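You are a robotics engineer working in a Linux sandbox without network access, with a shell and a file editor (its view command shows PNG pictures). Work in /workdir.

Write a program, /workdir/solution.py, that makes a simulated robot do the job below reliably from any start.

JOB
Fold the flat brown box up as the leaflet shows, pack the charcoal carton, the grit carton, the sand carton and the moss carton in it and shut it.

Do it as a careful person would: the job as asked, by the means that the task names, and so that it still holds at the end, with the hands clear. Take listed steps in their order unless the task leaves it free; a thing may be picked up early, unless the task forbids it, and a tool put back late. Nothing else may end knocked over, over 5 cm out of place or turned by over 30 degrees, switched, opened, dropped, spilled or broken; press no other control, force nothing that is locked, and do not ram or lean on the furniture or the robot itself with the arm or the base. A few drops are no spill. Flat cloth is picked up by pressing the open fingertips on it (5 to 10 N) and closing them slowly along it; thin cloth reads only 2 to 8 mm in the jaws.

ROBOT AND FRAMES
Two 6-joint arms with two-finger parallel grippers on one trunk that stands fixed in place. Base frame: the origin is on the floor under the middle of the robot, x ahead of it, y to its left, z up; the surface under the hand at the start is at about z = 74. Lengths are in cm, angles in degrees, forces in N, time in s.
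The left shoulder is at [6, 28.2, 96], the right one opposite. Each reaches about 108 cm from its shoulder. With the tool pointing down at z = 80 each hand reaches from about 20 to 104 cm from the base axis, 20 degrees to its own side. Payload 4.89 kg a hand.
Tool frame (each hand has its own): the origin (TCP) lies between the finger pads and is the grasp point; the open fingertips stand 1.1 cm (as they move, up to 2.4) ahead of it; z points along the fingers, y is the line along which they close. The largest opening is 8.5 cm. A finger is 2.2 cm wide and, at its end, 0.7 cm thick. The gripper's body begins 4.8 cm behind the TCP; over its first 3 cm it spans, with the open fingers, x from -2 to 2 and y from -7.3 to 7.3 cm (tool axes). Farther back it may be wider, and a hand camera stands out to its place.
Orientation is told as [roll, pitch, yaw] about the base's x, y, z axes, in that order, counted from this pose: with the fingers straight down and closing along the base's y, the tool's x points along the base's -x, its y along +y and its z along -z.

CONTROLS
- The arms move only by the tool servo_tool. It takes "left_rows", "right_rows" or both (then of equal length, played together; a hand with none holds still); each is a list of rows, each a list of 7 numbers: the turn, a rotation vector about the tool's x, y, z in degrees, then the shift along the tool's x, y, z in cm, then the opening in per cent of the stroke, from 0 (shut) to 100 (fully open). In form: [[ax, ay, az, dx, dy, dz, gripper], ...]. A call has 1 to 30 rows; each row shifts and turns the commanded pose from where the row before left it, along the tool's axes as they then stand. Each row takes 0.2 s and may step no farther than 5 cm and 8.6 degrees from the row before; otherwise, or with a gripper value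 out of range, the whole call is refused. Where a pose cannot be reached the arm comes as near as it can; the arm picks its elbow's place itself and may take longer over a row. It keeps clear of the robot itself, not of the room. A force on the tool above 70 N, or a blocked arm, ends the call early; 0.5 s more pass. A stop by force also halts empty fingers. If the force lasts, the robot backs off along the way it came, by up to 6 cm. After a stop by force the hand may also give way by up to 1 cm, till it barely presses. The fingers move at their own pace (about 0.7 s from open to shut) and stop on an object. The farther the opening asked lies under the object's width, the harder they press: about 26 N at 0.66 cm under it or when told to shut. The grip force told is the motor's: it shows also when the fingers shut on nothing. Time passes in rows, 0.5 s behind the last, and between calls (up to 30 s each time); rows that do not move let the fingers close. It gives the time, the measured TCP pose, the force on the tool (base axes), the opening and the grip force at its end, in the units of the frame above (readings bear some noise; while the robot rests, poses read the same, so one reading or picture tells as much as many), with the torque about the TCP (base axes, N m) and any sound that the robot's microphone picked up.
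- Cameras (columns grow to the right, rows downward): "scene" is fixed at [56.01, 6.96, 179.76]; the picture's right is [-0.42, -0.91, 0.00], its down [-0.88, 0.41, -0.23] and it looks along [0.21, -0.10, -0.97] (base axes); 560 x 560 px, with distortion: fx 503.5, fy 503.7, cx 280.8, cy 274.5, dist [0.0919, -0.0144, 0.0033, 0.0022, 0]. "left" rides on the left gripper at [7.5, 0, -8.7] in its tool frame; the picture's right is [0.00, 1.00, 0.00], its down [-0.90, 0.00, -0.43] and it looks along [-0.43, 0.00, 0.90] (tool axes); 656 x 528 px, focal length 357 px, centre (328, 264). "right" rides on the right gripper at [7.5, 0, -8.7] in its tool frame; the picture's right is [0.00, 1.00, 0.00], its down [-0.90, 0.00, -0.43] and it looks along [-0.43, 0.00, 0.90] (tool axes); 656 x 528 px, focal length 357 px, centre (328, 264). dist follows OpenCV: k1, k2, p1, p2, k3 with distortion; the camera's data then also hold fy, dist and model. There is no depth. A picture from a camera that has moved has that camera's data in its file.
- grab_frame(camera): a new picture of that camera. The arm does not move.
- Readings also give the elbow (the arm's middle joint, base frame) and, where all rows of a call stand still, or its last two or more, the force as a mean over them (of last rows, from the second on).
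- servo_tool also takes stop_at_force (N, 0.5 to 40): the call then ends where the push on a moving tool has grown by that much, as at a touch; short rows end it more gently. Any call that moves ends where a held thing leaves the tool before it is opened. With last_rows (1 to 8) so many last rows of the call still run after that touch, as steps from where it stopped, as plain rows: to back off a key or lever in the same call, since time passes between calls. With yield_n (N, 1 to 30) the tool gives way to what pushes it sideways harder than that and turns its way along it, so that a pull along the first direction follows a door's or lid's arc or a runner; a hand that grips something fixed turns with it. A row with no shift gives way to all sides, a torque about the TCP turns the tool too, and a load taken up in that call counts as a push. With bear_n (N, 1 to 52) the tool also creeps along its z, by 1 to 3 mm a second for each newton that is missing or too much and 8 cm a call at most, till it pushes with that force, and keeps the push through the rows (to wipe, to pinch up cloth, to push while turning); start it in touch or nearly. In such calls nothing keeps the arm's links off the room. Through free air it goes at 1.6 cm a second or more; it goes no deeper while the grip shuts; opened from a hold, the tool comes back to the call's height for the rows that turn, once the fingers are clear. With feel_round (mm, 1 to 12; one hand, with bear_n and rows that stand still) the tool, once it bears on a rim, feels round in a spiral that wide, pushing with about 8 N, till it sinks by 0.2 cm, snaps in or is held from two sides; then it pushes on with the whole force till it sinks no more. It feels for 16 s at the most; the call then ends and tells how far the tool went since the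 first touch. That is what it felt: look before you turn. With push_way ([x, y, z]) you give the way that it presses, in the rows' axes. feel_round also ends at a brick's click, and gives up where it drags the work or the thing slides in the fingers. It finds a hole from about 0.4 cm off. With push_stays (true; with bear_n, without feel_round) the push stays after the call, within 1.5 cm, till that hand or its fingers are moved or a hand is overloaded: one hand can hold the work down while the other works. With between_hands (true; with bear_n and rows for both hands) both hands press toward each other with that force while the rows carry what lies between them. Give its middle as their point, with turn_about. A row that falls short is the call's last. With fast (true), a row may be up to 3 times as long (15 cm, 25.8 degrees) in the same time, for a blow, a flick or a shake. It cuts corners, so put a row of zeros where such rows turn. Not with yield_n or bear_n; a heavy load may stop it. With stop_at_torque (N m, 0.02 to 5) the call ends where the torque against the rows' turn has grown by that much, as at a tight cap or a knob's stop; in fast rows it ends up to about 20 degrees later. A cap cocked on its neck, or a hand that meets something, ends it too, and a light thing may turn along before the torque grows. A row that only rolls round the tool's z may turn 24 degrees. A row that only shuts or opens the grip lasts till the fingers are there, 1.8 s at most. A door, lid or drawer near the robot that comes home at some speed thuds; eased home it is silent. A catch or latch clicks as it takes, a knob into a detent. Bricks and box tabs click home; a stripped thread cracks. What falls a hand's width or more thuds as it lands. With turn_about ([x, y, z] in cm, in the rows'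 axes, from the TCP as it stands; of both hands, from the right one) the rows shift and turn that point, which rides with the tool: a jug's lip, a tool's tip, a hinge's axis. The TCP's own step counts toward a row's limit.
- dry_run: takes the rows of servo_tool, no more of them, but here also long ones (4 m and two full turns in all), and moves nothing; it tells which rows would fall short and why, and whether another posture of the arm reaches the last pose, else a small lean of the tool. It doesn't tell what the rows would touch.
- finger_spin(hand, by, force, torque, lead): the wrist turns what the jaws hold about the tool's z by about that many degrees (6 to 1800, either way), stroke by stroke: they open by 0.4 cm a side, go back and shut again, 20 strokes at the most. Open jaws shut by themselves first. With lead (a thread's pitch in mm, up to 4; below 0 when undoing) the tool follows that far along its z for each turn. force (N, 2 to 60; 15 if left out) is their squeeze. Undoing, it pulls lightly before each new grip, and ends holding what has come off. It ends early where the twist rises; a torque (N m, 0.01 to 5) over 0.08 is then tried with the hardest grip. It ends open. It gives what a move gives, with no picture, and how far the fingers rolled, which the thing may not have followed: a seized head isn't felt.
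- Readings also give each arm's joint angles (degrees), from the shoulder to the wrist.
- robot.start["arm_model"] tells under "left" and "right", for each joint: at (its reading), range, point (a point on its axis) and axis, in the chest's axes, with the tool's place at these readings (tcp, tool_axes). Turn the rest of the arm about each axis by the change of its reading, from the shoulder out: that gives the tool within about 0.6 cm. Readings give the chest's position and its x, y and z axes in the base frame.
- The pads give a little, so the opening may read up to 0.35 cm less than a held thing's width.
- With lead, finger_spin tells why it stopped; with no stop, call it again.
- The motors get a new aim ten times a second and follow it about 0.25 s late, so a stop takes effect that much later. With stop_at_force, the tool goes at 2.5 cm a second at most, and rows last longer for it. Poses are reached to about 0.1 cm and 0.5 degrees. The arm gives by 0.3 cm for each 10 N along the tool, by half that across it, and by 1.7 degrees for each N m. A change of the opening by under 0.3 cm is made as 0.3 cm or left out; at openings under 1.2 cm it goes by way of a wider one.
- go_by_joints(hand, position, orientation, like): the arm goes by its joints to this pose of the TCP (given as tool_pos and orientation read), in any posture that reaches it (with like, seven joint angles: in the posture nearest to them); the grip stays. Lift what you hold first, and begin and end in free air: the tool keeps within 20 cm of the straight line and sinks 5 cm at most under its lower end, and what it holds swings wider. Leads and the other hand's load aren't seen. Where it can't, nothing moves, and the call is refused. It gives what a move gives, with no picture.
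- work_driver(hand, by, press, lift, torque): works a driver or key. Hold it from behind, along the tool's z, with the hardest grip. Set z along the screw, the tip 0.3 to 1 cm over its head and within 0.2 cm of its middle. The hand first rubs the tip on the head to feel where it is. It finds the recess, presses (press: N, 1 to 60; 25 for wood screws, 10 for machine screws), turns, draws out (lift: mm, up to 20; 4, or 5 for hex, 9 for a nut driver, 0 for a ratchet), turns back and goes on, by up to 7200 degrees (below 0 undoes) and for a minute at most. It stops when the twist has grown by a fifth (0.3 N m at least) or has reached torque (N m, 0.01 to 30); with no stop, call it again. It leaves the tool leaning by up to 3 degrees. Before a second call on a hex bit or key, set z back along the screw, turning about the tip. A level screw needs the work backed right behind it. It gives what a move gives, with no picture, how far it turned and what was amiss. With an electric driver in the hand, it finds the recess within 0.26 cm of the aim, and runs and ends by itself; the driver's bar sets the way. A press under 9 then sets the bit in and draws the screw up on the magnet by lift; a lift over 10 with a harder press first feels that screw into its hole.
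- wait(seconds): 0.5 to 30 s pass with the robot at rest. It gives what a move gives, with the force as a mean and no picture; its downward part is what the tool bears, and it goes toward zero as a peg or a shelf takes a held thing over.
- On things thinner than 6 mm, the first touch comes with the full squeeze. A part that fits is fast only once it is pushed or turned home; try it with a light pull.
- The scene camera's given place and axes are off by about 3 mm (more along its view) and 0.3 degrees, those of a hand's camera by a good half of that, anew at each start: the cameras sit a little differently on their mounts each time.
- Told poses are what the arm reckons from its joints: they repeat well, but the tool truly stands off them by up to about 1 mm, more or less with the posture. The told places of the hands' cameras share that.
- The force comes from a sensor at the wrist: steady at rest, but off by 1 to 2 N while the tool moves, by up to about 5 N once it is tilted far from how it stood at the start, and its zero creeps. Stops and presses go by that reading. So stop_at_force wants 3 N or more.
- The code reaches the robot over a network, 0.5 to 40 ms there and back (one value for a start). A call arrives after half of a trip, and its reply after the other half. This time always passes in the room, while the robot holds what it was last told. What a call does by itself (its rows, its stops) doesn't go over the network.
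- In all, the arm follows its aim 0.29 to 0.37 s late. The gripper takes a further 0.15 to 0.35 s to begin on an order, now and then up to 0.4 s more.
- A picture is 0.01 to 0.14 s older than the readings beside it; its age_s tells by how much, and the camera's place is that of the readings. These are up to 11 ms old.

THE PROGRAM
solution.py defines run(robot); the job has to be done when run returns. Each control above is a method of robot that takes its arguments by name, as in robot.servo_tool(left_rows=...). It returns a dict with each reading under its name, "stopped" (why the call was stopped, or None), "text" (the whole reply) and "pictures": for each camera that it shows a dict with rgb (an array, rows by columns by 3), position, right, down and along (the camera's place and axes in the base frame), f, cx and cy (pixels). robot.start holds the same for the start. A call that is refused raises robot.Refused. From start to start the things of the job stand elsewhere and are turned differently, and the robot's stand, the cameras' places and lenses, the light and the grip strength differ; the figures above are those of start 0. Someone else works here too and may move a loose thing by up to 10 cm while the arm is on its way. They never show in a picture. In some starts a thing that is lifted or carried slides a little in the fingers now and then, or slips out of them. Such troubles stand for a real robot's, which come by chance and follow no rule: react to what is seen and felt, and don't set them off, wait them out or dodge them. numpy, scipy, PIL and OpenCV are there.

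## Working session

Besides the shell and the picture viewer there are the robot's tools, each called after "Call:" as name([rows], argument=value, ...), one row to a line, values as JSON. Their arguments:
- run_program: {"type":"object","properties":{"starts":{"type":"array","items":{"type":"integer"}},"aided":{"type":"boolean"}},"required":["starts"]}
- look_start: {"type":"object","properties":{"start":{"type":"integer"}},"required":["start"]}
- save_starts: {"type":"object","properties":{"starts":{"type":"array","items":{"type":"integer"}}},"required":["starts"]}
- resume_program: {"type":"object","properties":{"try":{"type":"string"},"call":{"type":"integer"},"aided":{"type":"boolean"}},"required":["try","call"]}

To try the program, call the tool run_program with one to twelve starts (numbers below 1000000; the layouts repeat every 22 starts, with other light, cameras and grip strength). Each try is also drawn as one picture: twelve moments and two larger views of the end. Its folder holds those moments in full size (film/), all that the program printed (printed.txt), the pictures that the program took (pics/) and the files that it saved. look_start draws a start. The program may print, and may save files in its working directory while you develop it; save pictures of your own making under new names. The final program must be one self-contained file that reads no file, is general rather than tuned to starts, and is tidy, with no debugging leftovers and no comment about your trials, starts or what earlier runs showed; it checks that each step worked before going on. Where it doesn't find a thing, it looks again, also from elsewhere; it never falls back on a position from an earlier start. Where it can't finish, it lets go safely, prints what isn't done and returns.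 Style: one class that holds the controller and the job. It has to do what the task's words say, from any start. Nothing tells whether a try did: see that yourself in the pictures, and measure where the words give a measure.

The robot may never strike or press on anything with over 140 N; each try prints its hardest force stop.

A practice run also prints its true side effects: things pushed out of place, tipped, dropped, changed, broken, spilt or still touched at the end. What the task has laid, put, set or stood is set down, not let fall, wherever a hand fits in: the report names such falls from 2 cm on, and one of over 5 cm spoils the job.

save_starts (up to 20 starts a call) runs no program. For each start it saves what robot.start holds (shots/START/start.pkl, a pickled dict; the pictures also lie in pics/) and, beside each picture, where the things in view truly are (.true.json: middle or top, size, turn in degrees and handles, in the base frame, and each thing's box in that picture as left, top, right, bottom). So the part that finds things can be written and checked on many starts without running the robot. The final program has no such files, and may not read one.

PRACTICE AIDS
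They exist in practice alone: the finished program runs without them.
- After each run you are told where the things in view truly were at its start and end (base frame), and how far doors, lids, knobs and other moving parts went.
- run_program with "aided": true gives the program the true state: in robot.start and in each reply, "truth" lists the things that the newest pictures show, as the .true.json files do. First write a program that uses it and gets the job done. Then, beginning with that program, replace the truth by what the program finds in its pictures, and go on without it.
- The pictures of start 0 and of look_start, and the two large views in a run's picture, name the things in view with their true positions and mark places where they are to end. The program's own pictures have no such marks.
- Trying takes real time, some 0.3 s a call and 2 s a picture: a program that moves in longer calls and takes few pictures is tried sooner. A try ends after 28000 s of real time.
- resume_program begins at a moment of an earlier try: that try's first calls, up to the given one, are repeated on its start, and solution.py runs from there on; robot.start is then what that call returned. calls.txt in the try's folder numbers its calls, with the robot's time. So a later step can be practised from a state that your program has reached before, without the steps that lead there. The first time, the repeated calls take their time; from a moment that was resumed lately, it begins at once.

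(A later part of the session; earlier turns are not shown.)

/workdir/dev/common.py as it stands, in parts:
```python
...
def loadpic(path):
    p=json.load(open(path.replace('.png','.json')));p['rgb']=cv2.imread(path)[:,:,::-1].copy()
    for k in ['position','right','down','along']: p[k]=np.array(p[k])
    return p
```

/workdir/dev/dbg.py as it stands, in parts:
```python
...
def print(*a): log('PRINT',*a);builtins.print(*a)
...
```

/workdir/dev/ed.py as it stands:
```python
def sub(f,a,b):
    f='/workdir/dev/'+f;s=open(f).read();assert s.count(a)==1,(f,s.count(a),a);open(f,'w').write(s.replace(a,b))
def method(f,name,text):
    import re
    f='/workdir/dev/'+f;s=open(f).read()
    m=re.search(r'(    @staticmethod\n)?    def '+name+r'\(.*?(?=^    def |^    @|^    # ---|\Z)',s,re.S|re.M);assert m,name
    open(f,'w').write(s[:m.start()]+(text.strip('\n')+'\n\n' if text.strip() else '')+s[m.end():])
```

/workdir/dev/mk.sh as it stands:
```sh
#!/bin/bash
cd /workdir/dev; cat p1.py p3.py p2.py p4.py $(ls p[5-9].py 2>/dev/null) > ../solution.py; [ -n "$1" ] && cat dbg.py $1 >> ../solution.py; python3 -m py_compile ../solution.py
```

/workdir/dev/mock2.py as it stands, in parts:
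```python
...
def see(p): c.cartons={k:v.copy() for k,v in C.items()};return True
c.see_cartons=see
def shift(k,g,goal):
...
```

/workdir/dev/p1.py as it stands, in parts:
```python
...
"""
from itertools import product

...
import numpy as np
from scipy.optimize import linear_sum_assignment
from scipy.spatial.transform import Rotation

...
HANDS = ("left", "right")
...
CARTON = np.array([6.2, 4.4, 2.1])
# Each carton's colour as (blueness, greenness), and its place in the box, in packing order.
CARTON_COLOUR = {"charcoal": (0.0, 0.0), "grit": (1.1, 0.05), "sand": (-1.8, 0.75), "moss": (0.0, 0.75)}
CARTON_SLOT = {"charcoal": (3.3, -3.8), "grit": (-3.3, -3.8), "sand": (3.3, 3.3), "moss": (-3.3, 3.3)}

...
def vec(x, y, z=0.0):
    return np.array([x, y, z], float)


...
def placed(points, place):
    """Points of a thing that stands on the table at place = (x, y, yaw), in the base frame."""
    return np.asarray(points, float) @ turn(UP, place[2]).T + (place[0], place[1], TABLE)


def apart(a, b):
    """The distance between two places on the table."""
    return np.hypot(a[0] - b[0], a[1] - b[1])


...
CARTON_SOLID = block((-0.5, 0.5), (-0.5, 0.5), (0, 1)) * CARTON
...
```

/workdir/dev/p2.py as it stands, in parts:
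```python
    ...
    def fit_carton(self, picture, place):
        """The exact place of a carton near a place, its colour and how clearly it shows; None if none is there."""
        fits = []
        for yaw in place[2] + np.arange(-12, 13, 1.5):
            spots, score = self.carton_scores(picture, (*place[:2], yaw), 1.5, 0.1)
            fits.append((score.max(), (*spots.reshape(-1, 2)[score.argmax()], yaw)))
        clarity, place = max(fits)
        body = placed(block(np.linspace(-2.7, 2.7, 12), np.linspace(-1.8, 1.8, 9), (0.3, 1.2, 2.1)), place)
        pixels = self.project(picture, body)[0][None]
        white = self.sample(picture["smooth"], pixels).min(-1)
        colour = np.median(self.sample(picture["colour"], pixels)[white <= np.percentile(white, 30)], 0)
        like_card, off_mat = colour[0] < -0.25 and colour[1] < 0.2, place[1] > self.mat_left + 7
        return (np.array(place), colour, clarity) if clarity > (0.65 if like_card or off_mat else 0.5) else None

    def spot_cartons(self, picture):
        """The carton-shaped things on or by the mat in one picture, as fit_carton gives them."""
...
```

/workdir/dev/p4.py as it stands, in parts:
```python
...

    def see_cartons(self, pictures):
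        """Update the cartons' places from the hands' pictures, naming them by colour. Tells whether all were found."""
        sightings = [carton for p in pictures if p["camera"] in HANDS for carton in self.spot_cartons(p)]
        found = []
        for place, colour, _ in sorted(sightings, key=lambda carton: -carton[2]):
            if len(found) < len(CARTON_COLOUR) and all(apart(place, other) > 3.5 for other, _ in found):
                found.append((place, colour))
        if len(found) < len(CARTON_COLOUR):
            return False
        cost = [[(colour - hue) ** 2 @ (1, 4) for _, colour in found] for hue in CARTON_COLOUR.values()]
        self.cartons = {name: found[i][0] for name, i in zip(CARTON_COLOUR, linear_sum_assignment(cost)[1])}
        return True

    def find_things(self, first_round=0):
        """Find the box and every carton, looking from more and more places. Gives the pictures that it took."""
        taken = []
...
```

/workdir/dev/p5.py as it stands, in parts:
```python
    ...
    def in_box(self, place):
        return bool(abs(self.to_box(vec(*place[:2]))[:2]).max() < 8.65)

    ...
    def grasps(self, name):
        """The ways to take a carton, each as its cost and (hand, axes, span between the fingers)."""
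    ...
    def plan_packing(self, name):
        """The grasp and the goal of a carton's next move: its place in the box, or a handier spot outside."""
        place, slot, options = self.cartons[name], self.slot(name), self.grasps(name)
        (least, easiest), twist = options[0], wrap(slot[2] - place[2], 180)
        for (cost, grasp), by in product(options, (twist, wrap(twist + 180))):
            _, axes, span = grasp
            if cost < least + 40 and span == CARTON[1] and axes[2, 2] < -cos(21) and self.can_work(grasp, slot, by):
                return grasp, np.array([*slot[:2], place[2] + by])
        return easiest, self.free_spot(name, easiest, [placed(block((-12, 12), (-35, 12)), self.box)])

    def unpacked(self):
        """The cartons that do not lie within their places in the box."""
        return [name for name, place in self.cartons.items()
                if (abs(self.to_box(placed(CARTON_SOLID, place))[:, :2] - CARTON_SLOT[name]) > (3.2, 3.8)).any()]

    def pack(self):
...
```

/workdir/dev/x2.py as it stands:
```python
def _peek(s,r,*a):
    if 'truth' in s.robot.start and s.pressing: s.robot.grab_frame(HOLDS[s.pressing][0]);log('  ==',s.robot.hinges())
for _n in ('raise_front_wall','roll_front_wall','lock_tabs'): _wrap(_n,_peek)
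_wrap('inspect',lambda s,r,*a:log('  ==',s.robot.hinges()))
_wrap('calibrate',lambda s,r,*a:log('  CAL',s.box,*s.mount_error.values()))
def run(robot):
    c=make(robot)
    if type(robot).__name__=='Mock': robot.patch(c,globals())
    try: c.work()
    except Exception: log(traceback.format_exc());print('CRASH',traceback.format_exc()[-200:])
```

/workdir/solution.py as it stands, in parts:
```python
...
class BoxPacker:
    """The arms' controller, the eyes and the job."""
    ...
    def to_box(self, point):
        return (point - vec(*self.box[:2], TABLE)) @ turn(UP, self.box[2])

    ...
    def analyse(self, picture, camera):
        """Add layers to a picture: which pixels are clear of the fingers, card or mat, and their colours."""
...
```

View /workdir/dev/a.png

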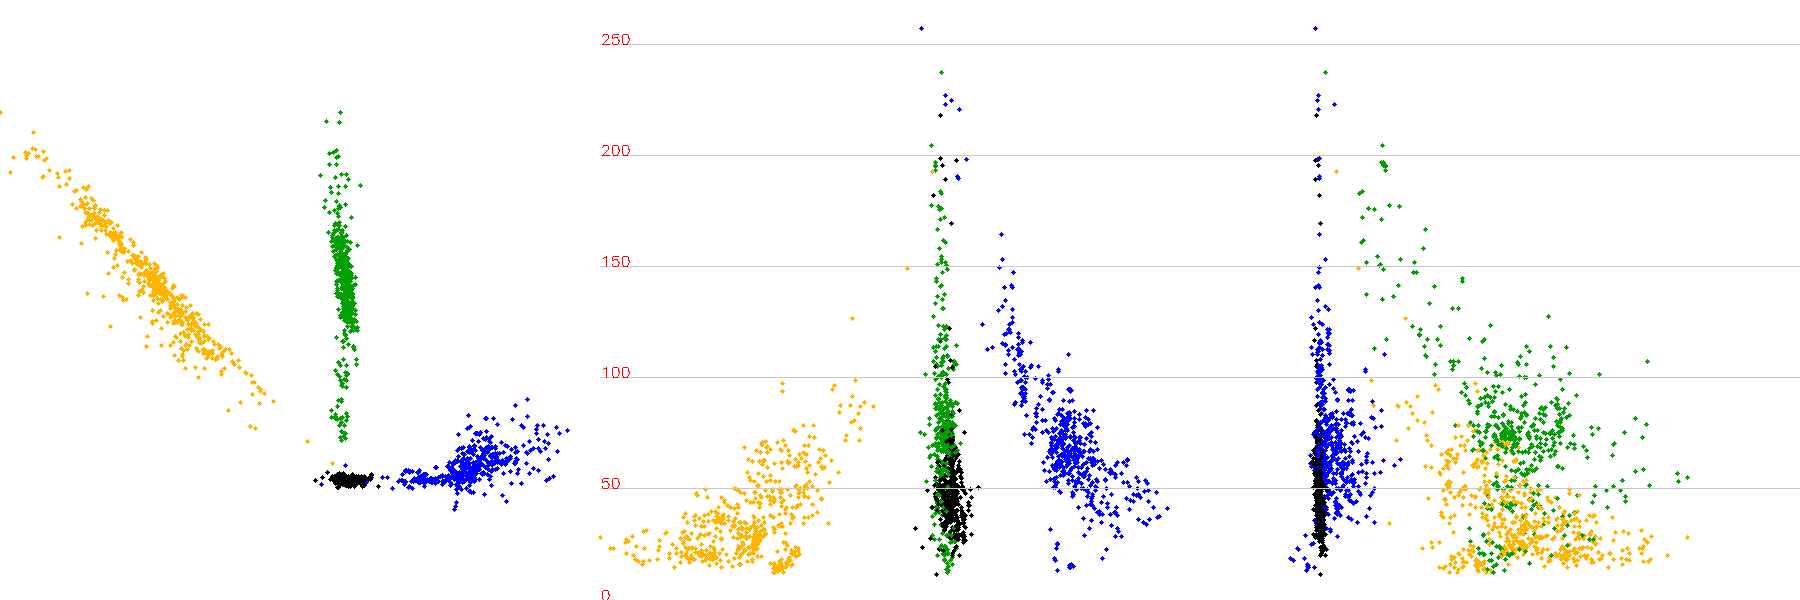

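```bash
cd /workdir/dev; mkdir -p bak14; cp p?.py bak14/; cat ed.py; grep -n "CARTON_SLOT\|self.slot\|linear_sum" p?.py x?.py mock*.py; cat > e.py <<'E'
from ed import *
sub('p1.py','from itertools import product','from itertools import permutations, product')
sub('p1.py','from scipy.optimize import linear_sum_assignment\n','')
sub('p1.py',"# Each carton's colour as (blueness, greenness), and its place in the box, in packing order.","# The cartons' colours as (blueness, greenness), and the places in the box, both in packing order.")
sub('p1.py','CARTON_SLOT = {"charcoal": (3.3, -3.8), "grit": (-3.3, -3.8), "sand": (3.3, 3.3), "moss": (-3.3, 3.3)}','SLOTS = [(3.3, -3.8), (-3.3, -3.8), (3.3, 3.3), (-3.3, 3.3)]')
sub('p2.py','''        """The exact place of a carton near a place, its colour and how clearly it shows; None if none is there."""
''','''        """The exact place of a carton near a place, how unlike each carton's colour it is and how clearly it shows.

        Glare washes a colour out, till it is equally like them all. Gives None if no carton is there.
        """
''')
sub('p2.py','''        like_card, off_mat =''','''        strength = np.interp(np.percentile(white, 15), (70, 210), (1, 0))
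        unlike = (colour - strength * np.array(list(CARTON_COLOUR.values()))) ** 2 @ (1, 4)
        like_card, off_mat =''')
sub('p2.py','return (np.array(place), colour, clarity) if','return (np.array(place), unlike, clarity) if')
method('p4.py','see_cartons','''    def see_cartons(self, pictures):
        """Update the cartons' places from the hands' pictures. Tells whether all were found and told apart."""
        sightings = [carton for p in pictures if p["camera"] in HANDS for carton in self.spot_cartons(p)]
        found, count = [], len(CARTON_COLOUR)
        for place, _, _ in sorted(sightings, key=lambda carton: -carton[2]):
            if len(found) < count and all(apart(place, other) > 3.5 for other in found):
                found.append(place)
        if len(found) < count:
            return False
        cost = np.array([sum(unlike for seen, unlike, _ in sightings if apart(seen, place) < 1.5) for place in found])
        namings = sorted((cost[list(order)].trace(), order) for order in permutations(range(count)))
        (least, order), (next_least, _) = namings[:2]
        self.cartons = {name: found[i] for name, i in zip(CARTON_COLOUR, order)}
        return next_least - least > 0.25
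''')
method('p5.py','slot','''    def fills(self, place, slot):
        """Whether a carton at a place lies within a slot of the box."""
        return (abs(self.to_box(placed(CARTON_SOLID, place))[:, :2] - slot) <= (3.2, 3.8)).all()

    def free_slot(self):
        """The place that the next carton is to have in the box."""
        slot = next(slot for slot in SLOTS if not any(self.fills(place, slot) for place in self.cartons.values()))
        return np.array([*placed(vec(*slot), self.box)[:2], self.box[2] + 90])
''')
sub('p5.py','self.slot(name), self.grasps(name)','self.free_slot(), self.grasps(name)')
method('p5.py','unpacked','''    def unpacked(self):
        """The cartons that lie in no slot, in packing order, but first any that lies askew in the box."""
        names = [name for name, place in self.cartons.items() if not any(self.fills(place, slot) for slot in SLOTS)]
        return sorted(names, key=lambda name: not self.in_box(self.cartons[name]))
''')
E
python e.py; ./mk.sh; diff final_v2.py ../solution.py; cat allmock.sh; sed -n 1,200p mock2.py
```

```text
def sub(f,a,b):
    f='/workdir/dev/'+f;s=open(f).read();assert s.count(a)==1,(f,s.count(a),a);open(f,'w').write(s.replace(a,b))
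def method(f,name,text):
    import re
    f='/workdir/dev/'+f;s=open(f).read()
    m=re.search(r'(    @staticmethod\n)?    def '+name+r'\(.*?(?=^    def |^    @|^    # ---|\Z)',s,re.S|re.M);assert m,name
    open(f,'w').write(s[:m.start()]+(text.strip('\n')+'\n\n' if text.strip() else '')+s[m.end():])
p1.py:11:from scipy.optimize import linear_sum_assignment
p1.py:34:CARTON_SLOT = {"charcoal": (3.3, -3.8), "grit": (-3.3, -3.8), "sand": (3.3, 3.3), "moss": (-3.3, 3.3)}
p4.py:34:        self.cartons = {name: found[i][0] for name, i in zip(CARTON_COLOUR, linear_sum_assignment(cost)[1])}
p5.py:8:        return np.array([*placed(vec(*CARTON_SLOT[name]), self.box)[:2], self.box[2] + 90])
p5.py:163:        place, slot, options = self.cartons[name], self.slot(name), self.grasps(name)
p5.py:174:                if (abs(self.to_box(placed(CARTON_SOLID, place))[:, :2] - CARTON_SLOT[name]) > (3.2, 3.8)).any()]
p5.py:178:        moves = dict.fromkeys(CARTON_SLOT, 0)
7c7
< from itertools import product
---
> from itertools import permutations, product
11d10
< from scipy.optimize import linear_sum_assignment
32c31
< # Each carton's colour as (blueness, greenness), and its place in the box, in packing order.
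---
> # The cartons' colours as (blueness, greenness), and the places in the box, both in packing order.
34c33
< CARTON_SLOT = {"charcoal": (3.3, -3.8), "grit": (-3.3, -3.8), "sand": (3.3, 3.3), "moss": (-3.3, 3.3)}
---
> SLOTS = [(3.3, -3.8), (-3.3, -3.8), (3.3, 3.3), (-3.3, 3.3)]
551c550,553
<         """The exact place of a carton near a place, its colour and how clearly it shows; None if none is there."""
---
>         """The exact place of a carton near a place, how unlike each carton's colour it is and how clearly it shows.
> 
>         Glare washes a colour out, till it is equally like them all. Gives None if no carton is there.
>         """
560a563,564
>         strength = np.interp(np.percentile(white, 15), (70, 210), (1, 0))
>         unlike = (colour - strength * np.array(list(CARTON_COLOUR.values()))) ** 2 @ (1, 4)
562c566
<         return (np.array(place), colour, clarity) if clarity > (0.65 if like_card or off_mat else 0.5) else None
---
>         return (np.array(place), unlike, clarity) if clarity > (0.65 if like_card or off_mat else 0.5) else None
601c605
<         """Update the cartons' places from the hands' pictures, naming them by colour. Tells whether all were found."""
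---
>         """Update the cartons' places from the hands' pictures. Tells whether all were found and told apart."""
603,607c607,611
<         found = []
<         for place, colour, _ in sorted(sightings, key=lambda carton: -carton[2]):
<             if len(found) < len(CARTON_COLOUR) and all(apart(place, other) > 3.5 for other, _ in found):
<                 found.append((place, colour))
<         if len(found) < len(CARTON_COLOUR):
---
>         found, count = [], len(CARTON_COLOUR)
>         for place, _, _ in sorted(sightings, key=lambda carton: -carton[2]):
>             if len(found) < count and all(apart(place, other) > 3.5 for other in found):
>                 found.append(place)
>         if len(found) < count:
609,611c613,617
<         cost = [[(colour - hue) ** 2 @ (1, 4) for _, colour in found] for hue in CARTON_COLOUR.values()]
<         self.cartons = {name: found[i][0] for name, i in zip(CARTON_COLOUR, linear_sum_assignment(cost)[1])}
<         return True
---
>         cost = np.array([sum(unlike for seen, unlike, _ in sightings if apart(seen, place) < 1.5) for place in found])
>         namings = sorted((cost[list(order)].trace(), order) for order in permutations(range(count)))
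>         (least, order), (next_least, _) = namings[:2]
>         self.cartons = {name: found[i] for name, i in zip(CARTON_COLOUR, order)}
>         return next_least - least > 0.25
643,645c649,656
<     def slot(self, name):
<         """The place that a carton is to have in the box."""
<         return np.array([*placed(vec(*CARTON_SLOT[name]), self.box)[:2], self.box[2] + 90])
---
>     def fills(self, place, slot):
>         """Whether a carton at a place lies within a slot of the box."""
>         return (abs(self.to_box(placed(CARTON_SOLID, place))[:, :2] - slot) <= (3.2, 3.8)).all()
> 
>     def free_slot(self):
>         """The place that the next carton is to have in the box."""
>         slot = next(slot for slot in SLOTS if not any(self.fills(place, slot) for place in self.cartons.values()))
>         return np.array([*placed(vec(*slot), self.box)[:2], self.box[2] + 90])
800c811
<         place, slot, options = self.cartons[name], self.slot(name), self.grasps(name)
---
>         place, slot, options = self.cartons[name], self.free_slot(), self.grasps(name)
809,811c820,822
<         """The cartons that do not lie within their places in the box."""
<         return [name for name, place in self.cartons.items()
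<                 if (abs(self.to_box(placed(CARTON_SOLID, place))[:, :2] - CARTON_SLOT[name]) > (3.2, 3.8)).any()]
---
>         """The cartons that lie in no slot, in packing order, but first any that lies askew in the box."""
>         names = [name for name, place in self.cartons.items() if not any(self.fills(place, slot) for slot in SLOTS)]
>         return sorted(names, key=lambda name: not self.in_box(self.cartons[name]))
for n in $(seq 0 21); do echo $n; done | xargs -P2 -I{} sh -c 'python3 mock.py {} > /tmp/mock_{}.txt 2>&1'; for n in $(seq 0 21); do grep -v -E "The box is|99, 99| calls " /tmp/mock_$n.txt | cut -c1-170 | tail -4 | sed "s/^/$n: /"; done
from mock import *
os.makedirs('/tmp/mock',exist_ok=True);os.chdir('/tmp/mock')
sp=importlib.util.spec_from_file_location('sol','/workdir/solution.py');m=importlib.util.module_from_spec(sp);sp.loader.exec_module(m)
n=int(sys.argv[1]);seed=int(sys.argv.pop());rng=np.random.default_rng(seed*100+n)
r=Mock(n);c=m.make(r);r.patch(c,m.__dict__);c.get_bearings()
c.box=c.bench+(0.7,10,0);c.creases={**{k:90 for k in m.PANELS if k not in('floor','lid')},'back wall':22}
C={k:v.copy() for k,v in c.cartons.items()}
for k in C:
    for _ in range(300):
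        a=rng.uniform(-60,120) if C[k][0]>90 or C[k][1]>c.mat_left-6 else rng.uniform(0,360);p=C[k]+rng.uniform(6,10)*m.vec(m.cos(a),m.sin(a))
        kit=p[1]>c.mat_left+4 and (64<p[0]-(c.mat_near-61.8)<77) or p[1]>c.mat_left+6.5 and p[0]-(c.mat_near-61.8)<101
        if p[0]>c.mat_near+1 and not kit and all(m.apart(p,q)>8 for j,q in C.items() if j!=k) and not(p[0]<c.box[0]+13 and p[1]<c.box[1]+13): C[k]=p;break
def see(p): c.cartons={k:v.copy() for k,v in C.items()};return True
c.see_cartons=see
def shift(k,g,goal):
    m.BoxPacker.shift_carton(c,k,g,goal)
    if not g[2]: r.notes.append(f'drag{g[0][0]}{C[k][:2].round()}');goal=C[k]+m.vec(*(goal-C[k])[:2])*min(1,4/m.apart(goal,C[k]))
    C[k]=np.array(goal)
c.shift_carton=shift
try: c.pack()
except RuntimeError as e: print('FAIL',e,{k:v.round() for k,v in C.items()},c.mat_left)
print(n,'calls',r.n,*r.notes)
```

```bash
cd /workdir/dev; cat > t.py <<'E'
from data import *
run='../runs/083_start1111/pics/'
B=BoxPacker.__new__(BoxPacker);B.width=lambda h:8.5;B.box=np.array([69.7,-13.2,3.]);B.mat_near,B.mat_left=61.8,15
for g in [('201_left','202_right'),('215_left','216_right')]:
    P=[B.analyse(loadpic(run+f+'.png'),f.split('_')[1]) for f in g]
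    print(B.see_cartons(P),{k:v.round(1) for k,v in B.cartons.items()},B.unpacked(),B.free_slot())
E
python t.py; ./mk.sh x2.py; for n in 0 7 11; do python mock.py $n | tail -3; done; ./mk.sh; cp ../solution.py final_v3.py; awk 'length>120' ../solution.py; wc -l ../solution.py
```

```text
True {'charcoal': array([70.8, 14.5, 69. ]), 'grit': array([ 65.3,   7. , -37.5]), 'sand': array([87.9,  2.6, 39. ]), 'moss': array([ 95.9, -10.3, -30. ])} ['charcoal', 'grit', 'sand', 'moss'] [ 73.19 -16.82  93.  ]
True {'charcoal': array([71. , 14.7, 69. ]), 'grit': array([ 73. , -16.5, -85.5]), 'sand': array([88. ,  2.7, 39. ]), 'moss': array([ 95.9, -10.3, -30. ])} ['charcoal', 'sand', 'moss'] [ 66.6  -17.17  93.  ]
The box is folded, packed and shut.
0 calls 175 t 409 ch:l0 gr:l-14L>(89,14) gr:l0 sa:l0 mo:l0
The box is folded, packed and shut.
7 calls 184 t 427 ch:l0>(74,10) ch:l0 gr:l0 sa:l-8L>(88,11) sa:l0 mo:l0
The box is folded, packed and shut.
11 calls 176 t 409 gr:l0>(65,7) ch:l0 gr:l0 sa:l-2 mo:r-16
1161 ../solution.py
```

Call:
run_program(starts=[1133,1127,1129,1130,1131,1132,1134,1135,1136,1142,1143,1141])

```text
start 1133: the program ran to its end; ended at 550 s after 274 calls; force stops 0; side effects: none; picture: runs/084_start1133/film.png
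truly, at the start (base frame, cm): flat brown box middle [76.6, -22.5, 74.2], turned -178.0 degrees; charcoal carton middle [70.9, 14.6, 75.0], turned -111.0 degrees; flat brown box inside top [76.6, -22.7, 74.3], turned -178.0 degrees; grit carton middle [67.0, 1.0, 75.0], turned -38.0 degrees; sand carton middle [88.3, 2.6, 75.0], turned -140.0 degrees; moss carton middle [96.5, -10.3, 75.0], turned 151.0 degrees; finial middle [68.2, 23.4, 75.4], turned -90.0 degrees; finial middle [68.2, 28.0, 75.4], turned -90.0 degrees; finial middle [72.8, 23.4, 75.4], turned -90.0 degrees; corner post middle [81.8, 26.5, 81.9], turned -90.0 degrees; finial middle [72.8, 28.0, 75.4], turned -90.0 degrees; flat brown box right back ear middle [65.8, -34.2, 74.2], turned to -0.0 degrees (shut 90.0, open 0.0); flat brown box right side middle [65.3, -23.0, 74.2], turned to -0.0 degrees (shut 90.0, open 0.0); corner post middle [86.4, 26.5, 81.9], turned -90.0 degrees; flat brown box right lid wing middle [67.3, -45.4, 74.1], turned to -0.0 degrees (shut 90.0, open 0.0); flat brown box back wall middle [77.1, -33.8, 74.2], turned to -0.1 degrees (shut 90.0, open 0.0)
truly, at the end (base frame, cm): flat brown box middle [69.6, -13.2, 74.1], turned -177.0 degrees; flat brown box lid middle [69.6, -14.0, 79.6], turned to 91.1 degrees (shut 90.0, open 0.0); flat brown box wall top middle [69.1, -4.9, 79.5], turned to 85.4 degrees (shut 90.0, open 0.0); flat brown box right lid wing middle [61.4, -14.0, 77.6], turned to 90.4 degrees (shut 90.0, open 0.0); flat brown box right side middle [60.9, -13.7, 76.8], turned to 89.8 degrees (shut 90.0, open 0.0); flat brown box lid flap middle [69.1, -5.7, 77.6], turned to 88.4 degrees (shut 90.0, open 0.0); flat brown box back wall middle [70.1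, -22.0, 76.8], turned to 87.5 degrees (shut 90.0, open 0.0); flat brown box right back ear middle [64.3, -21.9, 76.8], turned to 89.5 degrees (shut 90.0, open 0.0); flat brown box left lid wing middle [77.7, -13.1, 77.6], turned to 91.4 degrees (shut 90.0, open 0.0); flat brown box inner wall middle [69.1, -5.3, 76.9], turned to 93.8 degrees (shut 90.0, open 0.0); flat brown box front wall middle [69.1, -4.6, 76.8], turned to 89.5 degrees (shut 90.0, open 0.0); flat brown box right front ear middle [63.4, -5.2, 76.8], turned to 89.6 degrees (shut 90.0, open 0.0); flat brown box left side middle [78.2, -12.7, 76.8], turned to 89.9 degrees (shut 90.0, open 0.0); finial middle [68.2, 23.4, 75.4], turned -90.0 degrees; finial middle [72.8, 23.4, 75.4], turned -90.0 degrees
truly, parts that move: flat brown box right back ear turns from 90 (shut) to 0 (open) degrees: -0 at the start, -78.9 to 165.9 on the way, 89.5 at the end; flat brown box right side turns from 90 (shut) to 0 (open) degrees: -0 at the start, -0.4 to 161.4 on the way, 89.8 at the end; flat brown box right lid wing turns from 90 (shut) to 0 (open) degrees: -0 at the start, -0 to 168.1 on the way, 90.4 at the end; flat brown box back wall turns from 90 (shut) to 0 (open) degrees: -0.1 at the start, -0.3 to 90.8 on the way, 87.5 at the end; flat brown box lid turns from 90 (shut) to 0 (open) degrees: 0.1 at the start, -2 to 91.7 on the way, 91.1 at the end; flat brown box left back ear turns from 90 (shut) to 0 (open) degrees: -0 at the start, -78.9 to 167.5 on the way, 88.7 at the end; flat brown box lid flap turns from 90 (shut) to 0 (open) degrees: -0 at the start, -0 to 153.8 on the way, 88.4 at the end; flat brown box inner wall turns from 90 (shut) to 0 (open) degrees: 0 at the start, 0 to 109.5 on the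 way, 93.8 at the end
The box is folded, packed and shut.

start 1127: the program ran to its end; ended at 512 s after 236 calls; force stops 0; side effects: none; picture: runs/084_start1127/film.png
truly, at the start (base frame, cm): flat brown box middle [79.3, -21.8, 74.1], turned 166.0 degrees; charcoal carton middle [70.5, 16.5, 75.0], turned 89.0 degrees; flat brown box inside top [79.2, -22.0, 74.3], turned 166.0 degrees; grit carton middle [64.4, -4.9, 75.0], turned -106.0 degrees; sand carton middle [87.1, 12.7, 75.0], turned -29.0 degrees; moss carton middle [76.8, 4.1, 75.0], turned 129.0 degrees; flat brown box right back ear middle [65.7, -30.1, 74.1], turned to 0.0 degrees (shut 90.0, open 0.0); flat brown box right lid wing middle [64.0, -41.2, 74.1], turned to 0.0 degrees (shut 90.0, open 0.0); flat brown box back wall middle [76.6, -32.8, 74.1], turned to -0.0 degrees (shut 90.0, open 0.0); flat brown box lid middle [74.1, -43.3, 74.1], turned to 0.0 degrees (shut 90.0, open 0.0); flat brown box right side middle [68.3, -19.2, 74.1], turned to -0.0 degrees (shut 90.0, open 0.0); flat brown box lid flap middle [71.7, -53.4, 74.1], turned to 0.0 degrees (shut 90.0, open 0.0); flat brown box left lid wing middle [84.0, -46.1, 74.1], turned to 0.0 degrees (shut 90.0, open 0.0); flat brown box left back ear middle [87.6, -35.4, 74.1], turned to 0.0 degrees (shut 90.0, open 0.0); finial middle [68.2, 23.4, 75.4], turned -90.0 degrees; finial middle [68.2, 28.0, 75.4], turned -90.0 degrees
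truly, at the end (base frame, cm): flat brown box middle [70.0, -13.3, 74.1], turned -177.0 degrees; flat brown box lid middle [70.0, -14.0, 79.6], turned to 91.2 degrees (shut 90.0, open 0.0); flat brown box wall top middle [69.6, -4.9, 79.5], turned to 87.7 degrees (shut 90.0, open 0.0); flat brown box right lid wing middle [61.8, -14.0, 77.6], turned to 89.9 degrees (shut 90.0, open 0.0); flat brown box right side middle [61.4, -13.7, 76.8], turned to 90.1 degrees (shut 90.0, open 0.0); flat brown box lid flap middle [69.7, -5.8, 77.6], turned to 88.3 degrees (shut 90.0, open 0.0); flat brown box back wall middle [70.4, -22.0, 76.8], turned to 87.5 degrees (shut 90.0, open 0.0); flat brown box right back ear middle [64.7, -21.9, 76.8], turned to 89.5 degrees (shut 90.0, open 0.0); flat brown box left lid wing middle [78.2, -13.2, 77.6], turned to 91.7 degrees (shut 90.0, open 0.0); flat brown box inner wall middle [69.6, -5.3, 76.9], turned to 91.6 degrees (shut 90.0, open 0.0); flat brown box front wall middle [69.6, -4.6, 76.8], turned to 89.5 degrees (shut 90.0, open 0.0); flat brown box right front ear middle [63.9, -5.2, 76.8], turned to 89.6 degrees (shut 90.0, open 0.0); flat brown box left side middle [78.6, -12.9, 76.8], turned to 90.2 degrees (shut 90.0, open 0.0); leaflet middle [111.6, -29.3, 87.3], turned -80.0 degrees
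truly, parts that move: flat brown box right back ear turns from 90 (shut) to 0 (open) degrees: 0 at the start, -78.8 to 166.6 on the way, 89.5 at the end; flat brown box right lid wing turns from 90 (shut) to 0 (open) degrees: 0 at the start, 0 to 167 on the way, 89.9 at the end; flat brown box back wall turns from 90 (shut) to 0 (open) degrees: -0 at the start, -0.1 to 90.9 on the way, 87.5 at the end; flat brown box lid turns from 90 (shut) to 0 (open) degrees: 0 at the start, -2.1 to 91.9 on the way, 91.2 at the end; flat brown box right side turns from 90 (shut) to 0 (open) degrees: -0 at the start, -0.3 to 161.2 on the way, 90.1 at the end; flat brown box lid flap turns from 90 (shut) to 0 (open) degrees: 0 at the start, 0 to 155.3 on the way, 88.3 at the end; flat brown box left lid wing turns from 90 (shut) to 0 (open) degrees: 0 at the start, 0 to 170.3 on the way, 91.7 at the end; flat brown box left back ear turns from 90 (shut) to 0 (open) degrees: 0 at the start, -78.9 to 166.8 on the way, 88.5 at the end
The box is folded, packed and shut.

start 1129: the program ran to its end; ended at 580 s after 281 calls; force stops 0; side effects: none; picture: runs/084_start1129/film.png
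truly, at the start (base frame, cm): flat brown box middle [83.4, -17.4, 74.1], turned -164.0 degrees; charcoal carton middle [73.6, 8.0, 75.0], turned -117.0 degrees; flat brown box inside top [83.4, -17.5, 74.3], turned -164.0 degrees; grit carton middle [87.6, 18.1, 75.0], turned -14.0 degrees; sand carton middle [93.6, 7.9, 75.0], turned 78.0 degrees; moss carton middle [72.9, 20.7, 75.0], turned 161.0 degrees; flat brown box right front ear middle [69.5, -9.5, 74.1], turned to -0.0 degrees (shut 90.0, open 0.0); flat brown box right side middle [72.5, -20.4, 74.1], turned to -0.0 degrees (shut 90.0, open 0.0); finial middle [73.2, 33.0, 75.4], turned -90.0 degrees; finial middle [73.2, 28.4, 75.4], turned -90.0 degrees; finial middle [77.8, 33.0, 75.4], turned -90.0 degrees; finial middle [77.8, 28.4, 75.4], turned -90.0 degrees; flat brown box right back ear middle [75.5, -31.2, 74.1], turned to 0.0 degrees (shut 90.0, open 0.0); corner post middle [86.8, 31.5, 81.9], turned -90.0 degrees; top frame middle [77.2, 47.2, 74.5], turned -90.0 degrees; flat brown box front wall middle [80.4, -6.4, 74.1], turned to -0.0 degrees (shut 90.0, open 0.0)
truly, at the end (base frame, cm): flat brown box middle [74.8, -8.8, 74.1], turned -180.0 degrees; flat brown box lid middle [74.8, -9.5, 79.6], turned to 91.1 degrees (shut 90.0, open 0.0); flat brown box wall top middle [74.8, -0.5, 79.5], turned to 86.3 degrees (shut 90.0, open 0.0); flat brown box right lid wing middle [66.6, -9.2, 77.6], turned to 89.7 degrees (shut 90.0, open 0.0); flat brown box right side middle [66.1, -8.8, 76.8], turned to 90.2 degrees (shut 90.0, open 0.0); flat brown box lid flap middle [74.8, -1.3, 77.6], turned to 88.4 degrees (shut 90.0, open 0.0); flat brown box back wall middle [74.8, -17.6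, 76.8], turned to 87.5 degrees (shut 90.0, open 0.0); flat brown box right back ear middle [69.1, -17.2, 76.8], turned to 89.5 degrees (shut 90.0, open 0.0); flat brown box left lid wing middle [82.9, -9.1, 77.6], turned to 91.1 degrees (shut 90.0, open 0.0); flat brown box inner wall middle [74.8, -0.8, 76.9], turned to 92.9 degrees (shut 90.0, open 0.0); flat brown box front wall middle [74.8, -0.1, 76.8], turned to 89.5 degrees (shut 90.0, open 0.0); flat brown box right front ear middle [69.1, -0.5, 76.8], turned to 89.6 degrees (shut 90.0, open 0.0); flat brown box left side middle [83.4, -8.8, 76.8], turned to 90.1 degrees (shut 90.0, open 0.0); finial middle [73.2, 28.4, 75.4], turned -90.0 degrees; finial middle [77.8, 28.4, 75.4], turned -90.0 degrees; leaflet middle [118.0, -30.7, 87.3], turned -88.0 degrees
truly, parts that move: flat brown box right front ear turns from 90 (shut) to 0 (open) degrees: -0 at the start, -78.8 to 164.3 on the way, 89.6 at the end; flat brown box right side turns from 90 (shut) to 0 (open) degrees: -0 at the start, -0.5 to 161.3 on the way, 90.2 at the end; flat brown box right back ear turns from 90 (shut) to 0 (open) degrees: 0 at the start, -78.9 to 164.6 on the way, 89.5 at the end; flat brown box front wall turns from 90 (shut) to 0 (open) degrees: -0 at the start, -0.1 to 90.5 on the way, 89.5 at the end; flat brown box right lid wing turns from 90 (shut) to 0 (open) degrees: 0 at the start, -0.2 to 167.2 on the way, 89.7 at the end; flat brown box inner wall turns from 90 (shut) to 0 (open) degrees: -0 at the start, -1.5 to 109.5 on the way, 92.9 at the end; flat brown box back wall turns from 90 (shut) to 0 (open) degrees: -0 at the start, -0.2 to 90.6 on the way, 87.5 at the end; flat brown box wall top turns from 90 (shut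) to 0 (open) degrees: -0 at the start, -0 to 98.1 on the way, 86.3 at the end
The box is folded, packed and shut.

start 1130: the program ran to its end; ended at 467 s after 217 calls; force stops 0; side effects: none; picture: runs/084_start1130/film.png
truly, at the start (base frame, cm): flat brown box middle [75.6, -1.2, 74.1], turned -162.0 degrees; charcoal carton middle [71.0, 27.0, 75.0], turned 168.0 degrees; flat brown box inside top [75.7, -1.4, 74.3], turned -162.0 degrees; grit carton middle [85.0, 31.0, 75.0], turned -104.0 degrees; sand carton middle [101.7, 23.0, 75.0], turned -171.0 degrees; moss carton middle [91.0, 17.3, 75.0], turned 6.0 degrees; finial middle [68.2, 43.4, 75.4], turned -90.0 degrees; finial middle [68.2, 48.0, 75.4], turned -90.0 degrees; finial middle [72.8, 43.4, 75.4], turned -90.0 degrees; finial middle [72.8, 48.0, 75.4], turned -90.0 degrees; flat brown box right back ear middle [68.4, -15.5, 74.1], turned to 0.0 degrees (shut 90.0, open 0.0); corner post middle [81.8, 46.5, 81.9], turned -90.0 degrees; flat brown box right side middle [64.9, -4.8, 74.1], turned to -0.0 degrees (shut 90.0, open 0.0); flat brown box back wall middle [79.2, -12.0, 74.1], turned to -0.0 degrees (shut 90.0, open 0.0); corner post middle [86.4, 46.5, 81.9], turned -90.0 degrees; flat brown box right lid wing middle [72.9, -25.8, 74.1], turned to 0.0 degrees (shut 90.0, open 0.0)
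truly, at the end (base frame, cm): flat brown box middle [69.9, 6.0, 74.1], turned -179.0 degrees; flat brown box lid middle [69.9, 5.3, 79.7], turned to 90.6 degrees (shut 90.0, open 0.0); flat brown box wall top middle [69.8, 14.4, 79.5], turned to 87.1 degrees (shut 90.0, open 0.0); flat brown box right lid wing middle [61.7, 5.6, 77.7], turned to 90.6 degrees (shut 90.0, open 0.0); flat brown box lid flap middle [69.8, 13.5, 77.8], turned to 88.8 degrees (shut 90.0, open 0.0); flat brown box right side middle [61.2, 5.9, 76.8], turned to 89.5 degrees (shut 90.0, open 0.0); flat brown box back wall middle [70.0, -2.8, 76.8], turned to 87.5 degrees (shut 90.0, open 0.0); flat brown box right back ear middle [64.2, -2.4, 76.8], turned to 89.4 degrees (shut 90.0, open 0.0); flat brown box left lid wing middle [78.1, 5.8, 77.7], turned to 91.0 degrees (shut 90.0, open 0.0); flat brown box inner wall middle [69.8, 14.0, 76.9], turned to 92.1 degrees (shut 90.0, open 0.0); flat brown box front wall middle [69.8, 14.7, 76.8], turned to 89.5 degrees (shut 90.0, open 0.0); flat brown box right front ear middle [64.1, 14.3, 76.8], turned to 89.6 degrees (shut 90.0, open 0.0); flat brown box left side middle [78.6, 6.1, 76.8], turned to 89.5 degrees (shut 90.0, open 0.0); leaflet middle [111.4, -4.0, 87.3], turned -92.0 degrees
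truly, parts that move: flat brown box right back ear turns from 90 (shut) to 0 (open) degrees: 0 at the start, -78.8 to 166.4 on the way, 89.4 at the end; flat brown box right side turns from 90 (shut) to 0 (open) degrees: -0 at the start, -0.4 to 161.1 on the way, 89.5 at the end; flat brown box back wall turns from 90 (shut) to 0 (open) degrees: -0 at the start, -0.2 to 91.2 on the way, 87.5 at the end; flat brown box right lid wing turns from 90 (shut) to 0 (open) degrees: 0 at the start, -0.1 to 168.4 on the way, 90.6 at the end; flat brown box front wall turns from 90 (shut) to 0 (open) degrees: -0 at the start, -0 to 90.7 on the way, 89.5 at the end; flat brown box wall top turns from 90 (shut) to 0 (open) degrees: -0 at the start, -0 to 97.3 on the way, 87.1 at the end; flat brown box inner wall turns from 90 (shut) to 0 (open) degrees: -0 at the start, -0 to 110 on the way, 92.1 at the end; flat brown box left front ear turns from 90 (shut) to 0 (open) degrees: -0 at the start, -78.9 to 166.7 on the way, 89.6 at the end
The box is folded, packed and shut.

start 1131: the program ran to its end; ended at 514 s after 241 calls; force stops 0; side effects: none; picture: runs/084_start1131/film.png
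truly, at the start (base frame, cm): flat brown box middle [82.4, -18.9, 74.2], turned 178.0 degrees; charcoal carton middle [65.5, 31.4, 75.0], turned 60.0 degrees; flat brown box inside top [82.4, -19.1, 74.3], turned 178.0 degrees; grit carton middle [74.0, 20.6, 75.0], turned 60.0 degrees; sand carton middle [67.1, 1.4, 75.0], turned 22.0 degrees; moss carton middle [82.6, 22.4, 75.0], turned -56.0 degrees; flat brown box right back ear middle [70.7, -29.7, 74.2], turned to -0.0 degrees (shut 90.0, open 0.0); flat brown box right side middle [71.1, -18.5, 74.2], turned to -0.0 degrees (shut 90.0, open 0.0); finial middle [68.2, 38.4, 75.4], turned -90.0 degrees; finial middle [72.8, 38.4, 75.4], turned -90.0 degrees; flat brown box right front ear middle [71.5, -7.3, 74.2], turned to 0.0 degrees (shut 90.0, open 0.0); flat brown box right lid wing middle [71.4, -41.0, 74.1], turned to -0.0 degrees (shut 90.0, open 0.0); finial middle [68.2, 43.0, 75.4], turned -90.0 degrees; finial middle [72.8, 43.0, 75.4], turned -90.0 degrees; flat brown box back wall middle [82.0, -30.2, 74.2], turned to -0.1 degrees (shut 90.0, open 0.0); corner post middle [81.8, 41.5, 81.9], turned -90.0 degrees
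truly, at the end (base frame, cm): flat brown box middle [69.5, -13.5, 74.1], turned -176.0 degrees; flat brown box lid middle [69.6, -14.2, 79.5], turned to 91.9 degrees (shut 90.0, open 0.0); flat brown box wall top middle [68.9, -5.1, 79.5], turned to 87.6 degrees (shut 90.0, open 0.0); flat brown box right lid wing middle [61.4, -14.5, 77.5], turned to 89.8 degrees (shut 90.0, open 0.0); flat brown box right side middle [60.9, -14.1, 76.8], turned to 89.9 degrees (shut 90.0, open 0.0); flat brown box lid flap middle [69.0, -6.0, 77.4], turned to 87.8 degrees (shut 90.0, open 0.0); flat brown box back wall middle [70.2, -22.2, 76.8], turned to 87.6 degrees (shut 90.0, open 0.0); flat brown box right back ear middle [64.5, -22.2, 76.8], turned to 89.5 degrees (shut 90.0, open 0.0); flat brown box left lid wing middle [77.7, -13.2, 77.5], turned to 91.6 degrees (shut 90.0, open 0.0); flat brown box inner wall middle [68.9, -5.5, 76.9], turned to 91.6 degrees (shut 90.0, open 0.0); flat brown box front wall middle [68.9, -4.8, 76.8], turned to 89.5 degrees (shut 90.0, open 0.0); flat brown box right front ear middle [63.2, -5.6, 76.8], turned to 89.6 degrees (shut 90.0, open 0.0); flat brown box left side middle [78.2, -12.8, 76.8], turned to 89.8 degrees (shut 90.0, open 0.0)
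truly, parts that move: flat brown box right back ear turns from 90 (shut) to 0 (open) degrees: -0 at the start, -78.9 to 166.3 on the way, 89.5 at the end; flat brown box right side turns from 90 (shut) to 0 (open) degrees: -0 at the start, -0.4 to 161.4 on the way, 89.9 at the end; flat brown box right front ear turns from 90 (shut) to 0 (open) degrees: 0 at the start, -78.9 to 165.4 on the way, 89.6 at the end; flat brown box right lid wing turns from 90 (shut) to 0 (open) degrees: -0 at the start, -0 to 167 on the way, 89.8 at the end; flat brown box back wall turns from 90 (shut) to 0 (open) degrees: -0.1 at the start, -0.2 to 91.2 on the way, 87.6 at the end; flat brown box lid turns from 90 (shut) to 0 (open) degrees: 0.1 at the start, -2 to 92.2 on the way, 91.9 at the end; flat brown box inner wall turns from 90 (shut) to 0 (open) degrees: 0 at the start, 0 to 109.4 on the way, 91.6 at the end; flat brown box lid flap turns from 90 (shut) to 0 (open) degrees: -0 at the start, -0 to 154.9 on the way, 87.8 at the end
The box is folded, packed and shut.

start 1132: the program ran to its end; ended at 485 s after 223 calls; force stops 0; side effects: none; picture: runs/084_start1132/film.png
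truly, at the start (base frame, cm): flat brown box middle [80.1, -17.9, 74.2], turned 179.0 degrees; charcoal carton middle [80.5, 20.7, 75.0], turned -110.0 degrees; flat brown box inside top [80.1, -18.0, 74.3], turned 179.0 degrees; grit carton middle [78.0, 6.9, 75.0], turned 168.0 degrees; sand carton middle [65.0, 9.1, 75.0], turned -124.0 degrees; moss carton middle [99.7, 16.5, 75.0], turned -89.0 degrees; flat brown box right lid wing middle [69.6, -40.2, 74.1], turned to -0.0 degrees (shut 90.0, open 0.0); corner post middle [81.8, 36.5, 81.9], turned -90.0 degrees; flat brown box right back ear middle [68.7, -29.0, 74.2], turned to -0.0 degrees (shut 90.0, open 0.0); flat brown box lid middle [79.9, -40.0, 74.1], turned to 0.1 degrees (shut 90.0, open 0.0); flat brown box back wall middle [80.0, -29.2, 74.2], turned to -0.1 degrees (shut 90.0, open 0.0); finial middle [68.2, 33.4, 75.4], turned -90.0 degrees; finial middle [72.8, 33.4, 75.4], turned -90.0 degrees; corner post middle [86.4, 36.5, 81.9], turned -90.0 degrees; finial middle [68.2, 38.0, 75.4], turned -90.0 degrees; finial middle [72.8, 38.0, 75.4], turned -90.0 degrees
truly, at the end (base frame, cm): flat brown box middle [70.1, -11.1, 74.1], turned -179.0 degrees; flat brown box lid middle [70.1, -11.8, 79.6], turned to 91.6 degrees (shut 90.0, open 0.0); flat brown box wall top middle [70.0, -2.8, 79.5], turned to 87.8 degrees (shut 90.0, open 0.0); flat brown box right lid wing middle [61.9, -11.6, 77.5], turned to 90.5 degrees (shut 90.0, open 0.0); flat brown box right side middle [61.5, -11.2, 76.8], turned to 90.1 degrees (shut 90.0, open 0.0); flat brown box lid flap middle [70.0, -3.6, 77.5], turned to 88.1 degrees (shut 90.0, open 0.0); flat brown box back wall middle [70.2, -19.9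, 76.8], turned to 87.6 degrees (shut 90.0, open 0.0); flat brown box right back ear middle [64.5, -19.5, 76.8], turned to 89.5 degrees (shut 90.0, open 0.0); flat brown box left lid wing middle [78.2, -11.4, 77.5], turned to 91.6 degrees (shut 90.0, open 0.0); flat brown box inner wall middle [70.0, -3.1, 76.9], turned to 91.4 degrees (shut 90.0, open 0.0); flat brown box front wall middle [70.0, -2.4, 76.8], turned to 89.5 degrees (shut 90.0, open 0.0); flat brown box right front ear middle [64.3, -2.9, 76.8], turned to 89.6 degrees (shut 90.0, open 0.0); flat brown box left side middle [78.7, -11.0, 76.8], turned to 90.1 degrees (shut 90.0, open 0.0); leaflet middle [104.9, -13.8, 87.3], turned -87.0 degrees
truly, parts that move: flat brown box right lid wing turns from 90 (shut) to 0 (open) degrees: -0 at the start, -0.1 to 168.2 on the way, 90.5 at the end; flat brown box right back ear turns from 90 (shut) to 0 (open) degrees: -0 at the start, -78.9 to 166.8 on the way, 89.5 at the end; flat brown box lid turns from 90 (shut) to 0 (open) degrees: 0.1 at the start, -1.7 to 92 on the way, 91.6 at the end; flat brown box back wall turns from 90 (shut) to 0 (open) degrees: -0.1 at the start, -0.2 to 90.7 on the way, 87.6 at the end; flat brown box inner wall turns from 90 (shut) to 0 (open) degrees: 0 at the start, -0.7 to 109.5 on the way, 91.4 at the end; flat brown box wall top turns from 90 (shut) to 0 (open) degrees: -0 at the start, -0 to 97.8 on the way, 87.8 at the end; flat brown box lid flap turns from 90 (shut) to 0 (open) degrees: -0 at the start, -0 to 154.8 on the way, 88.1 at the end; flat brown box left lid wing turns from 90 (shut) to 0 (open) degrees: -0 at the start, -0 to 170.2 on the way, 91.6 at the end
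The box is folded, packed and shut.

start 1134: the program ran to its end; ended at 504 s after 238 calls; force stops 0; side effects: none; picture: runs/084_start1134/film.png
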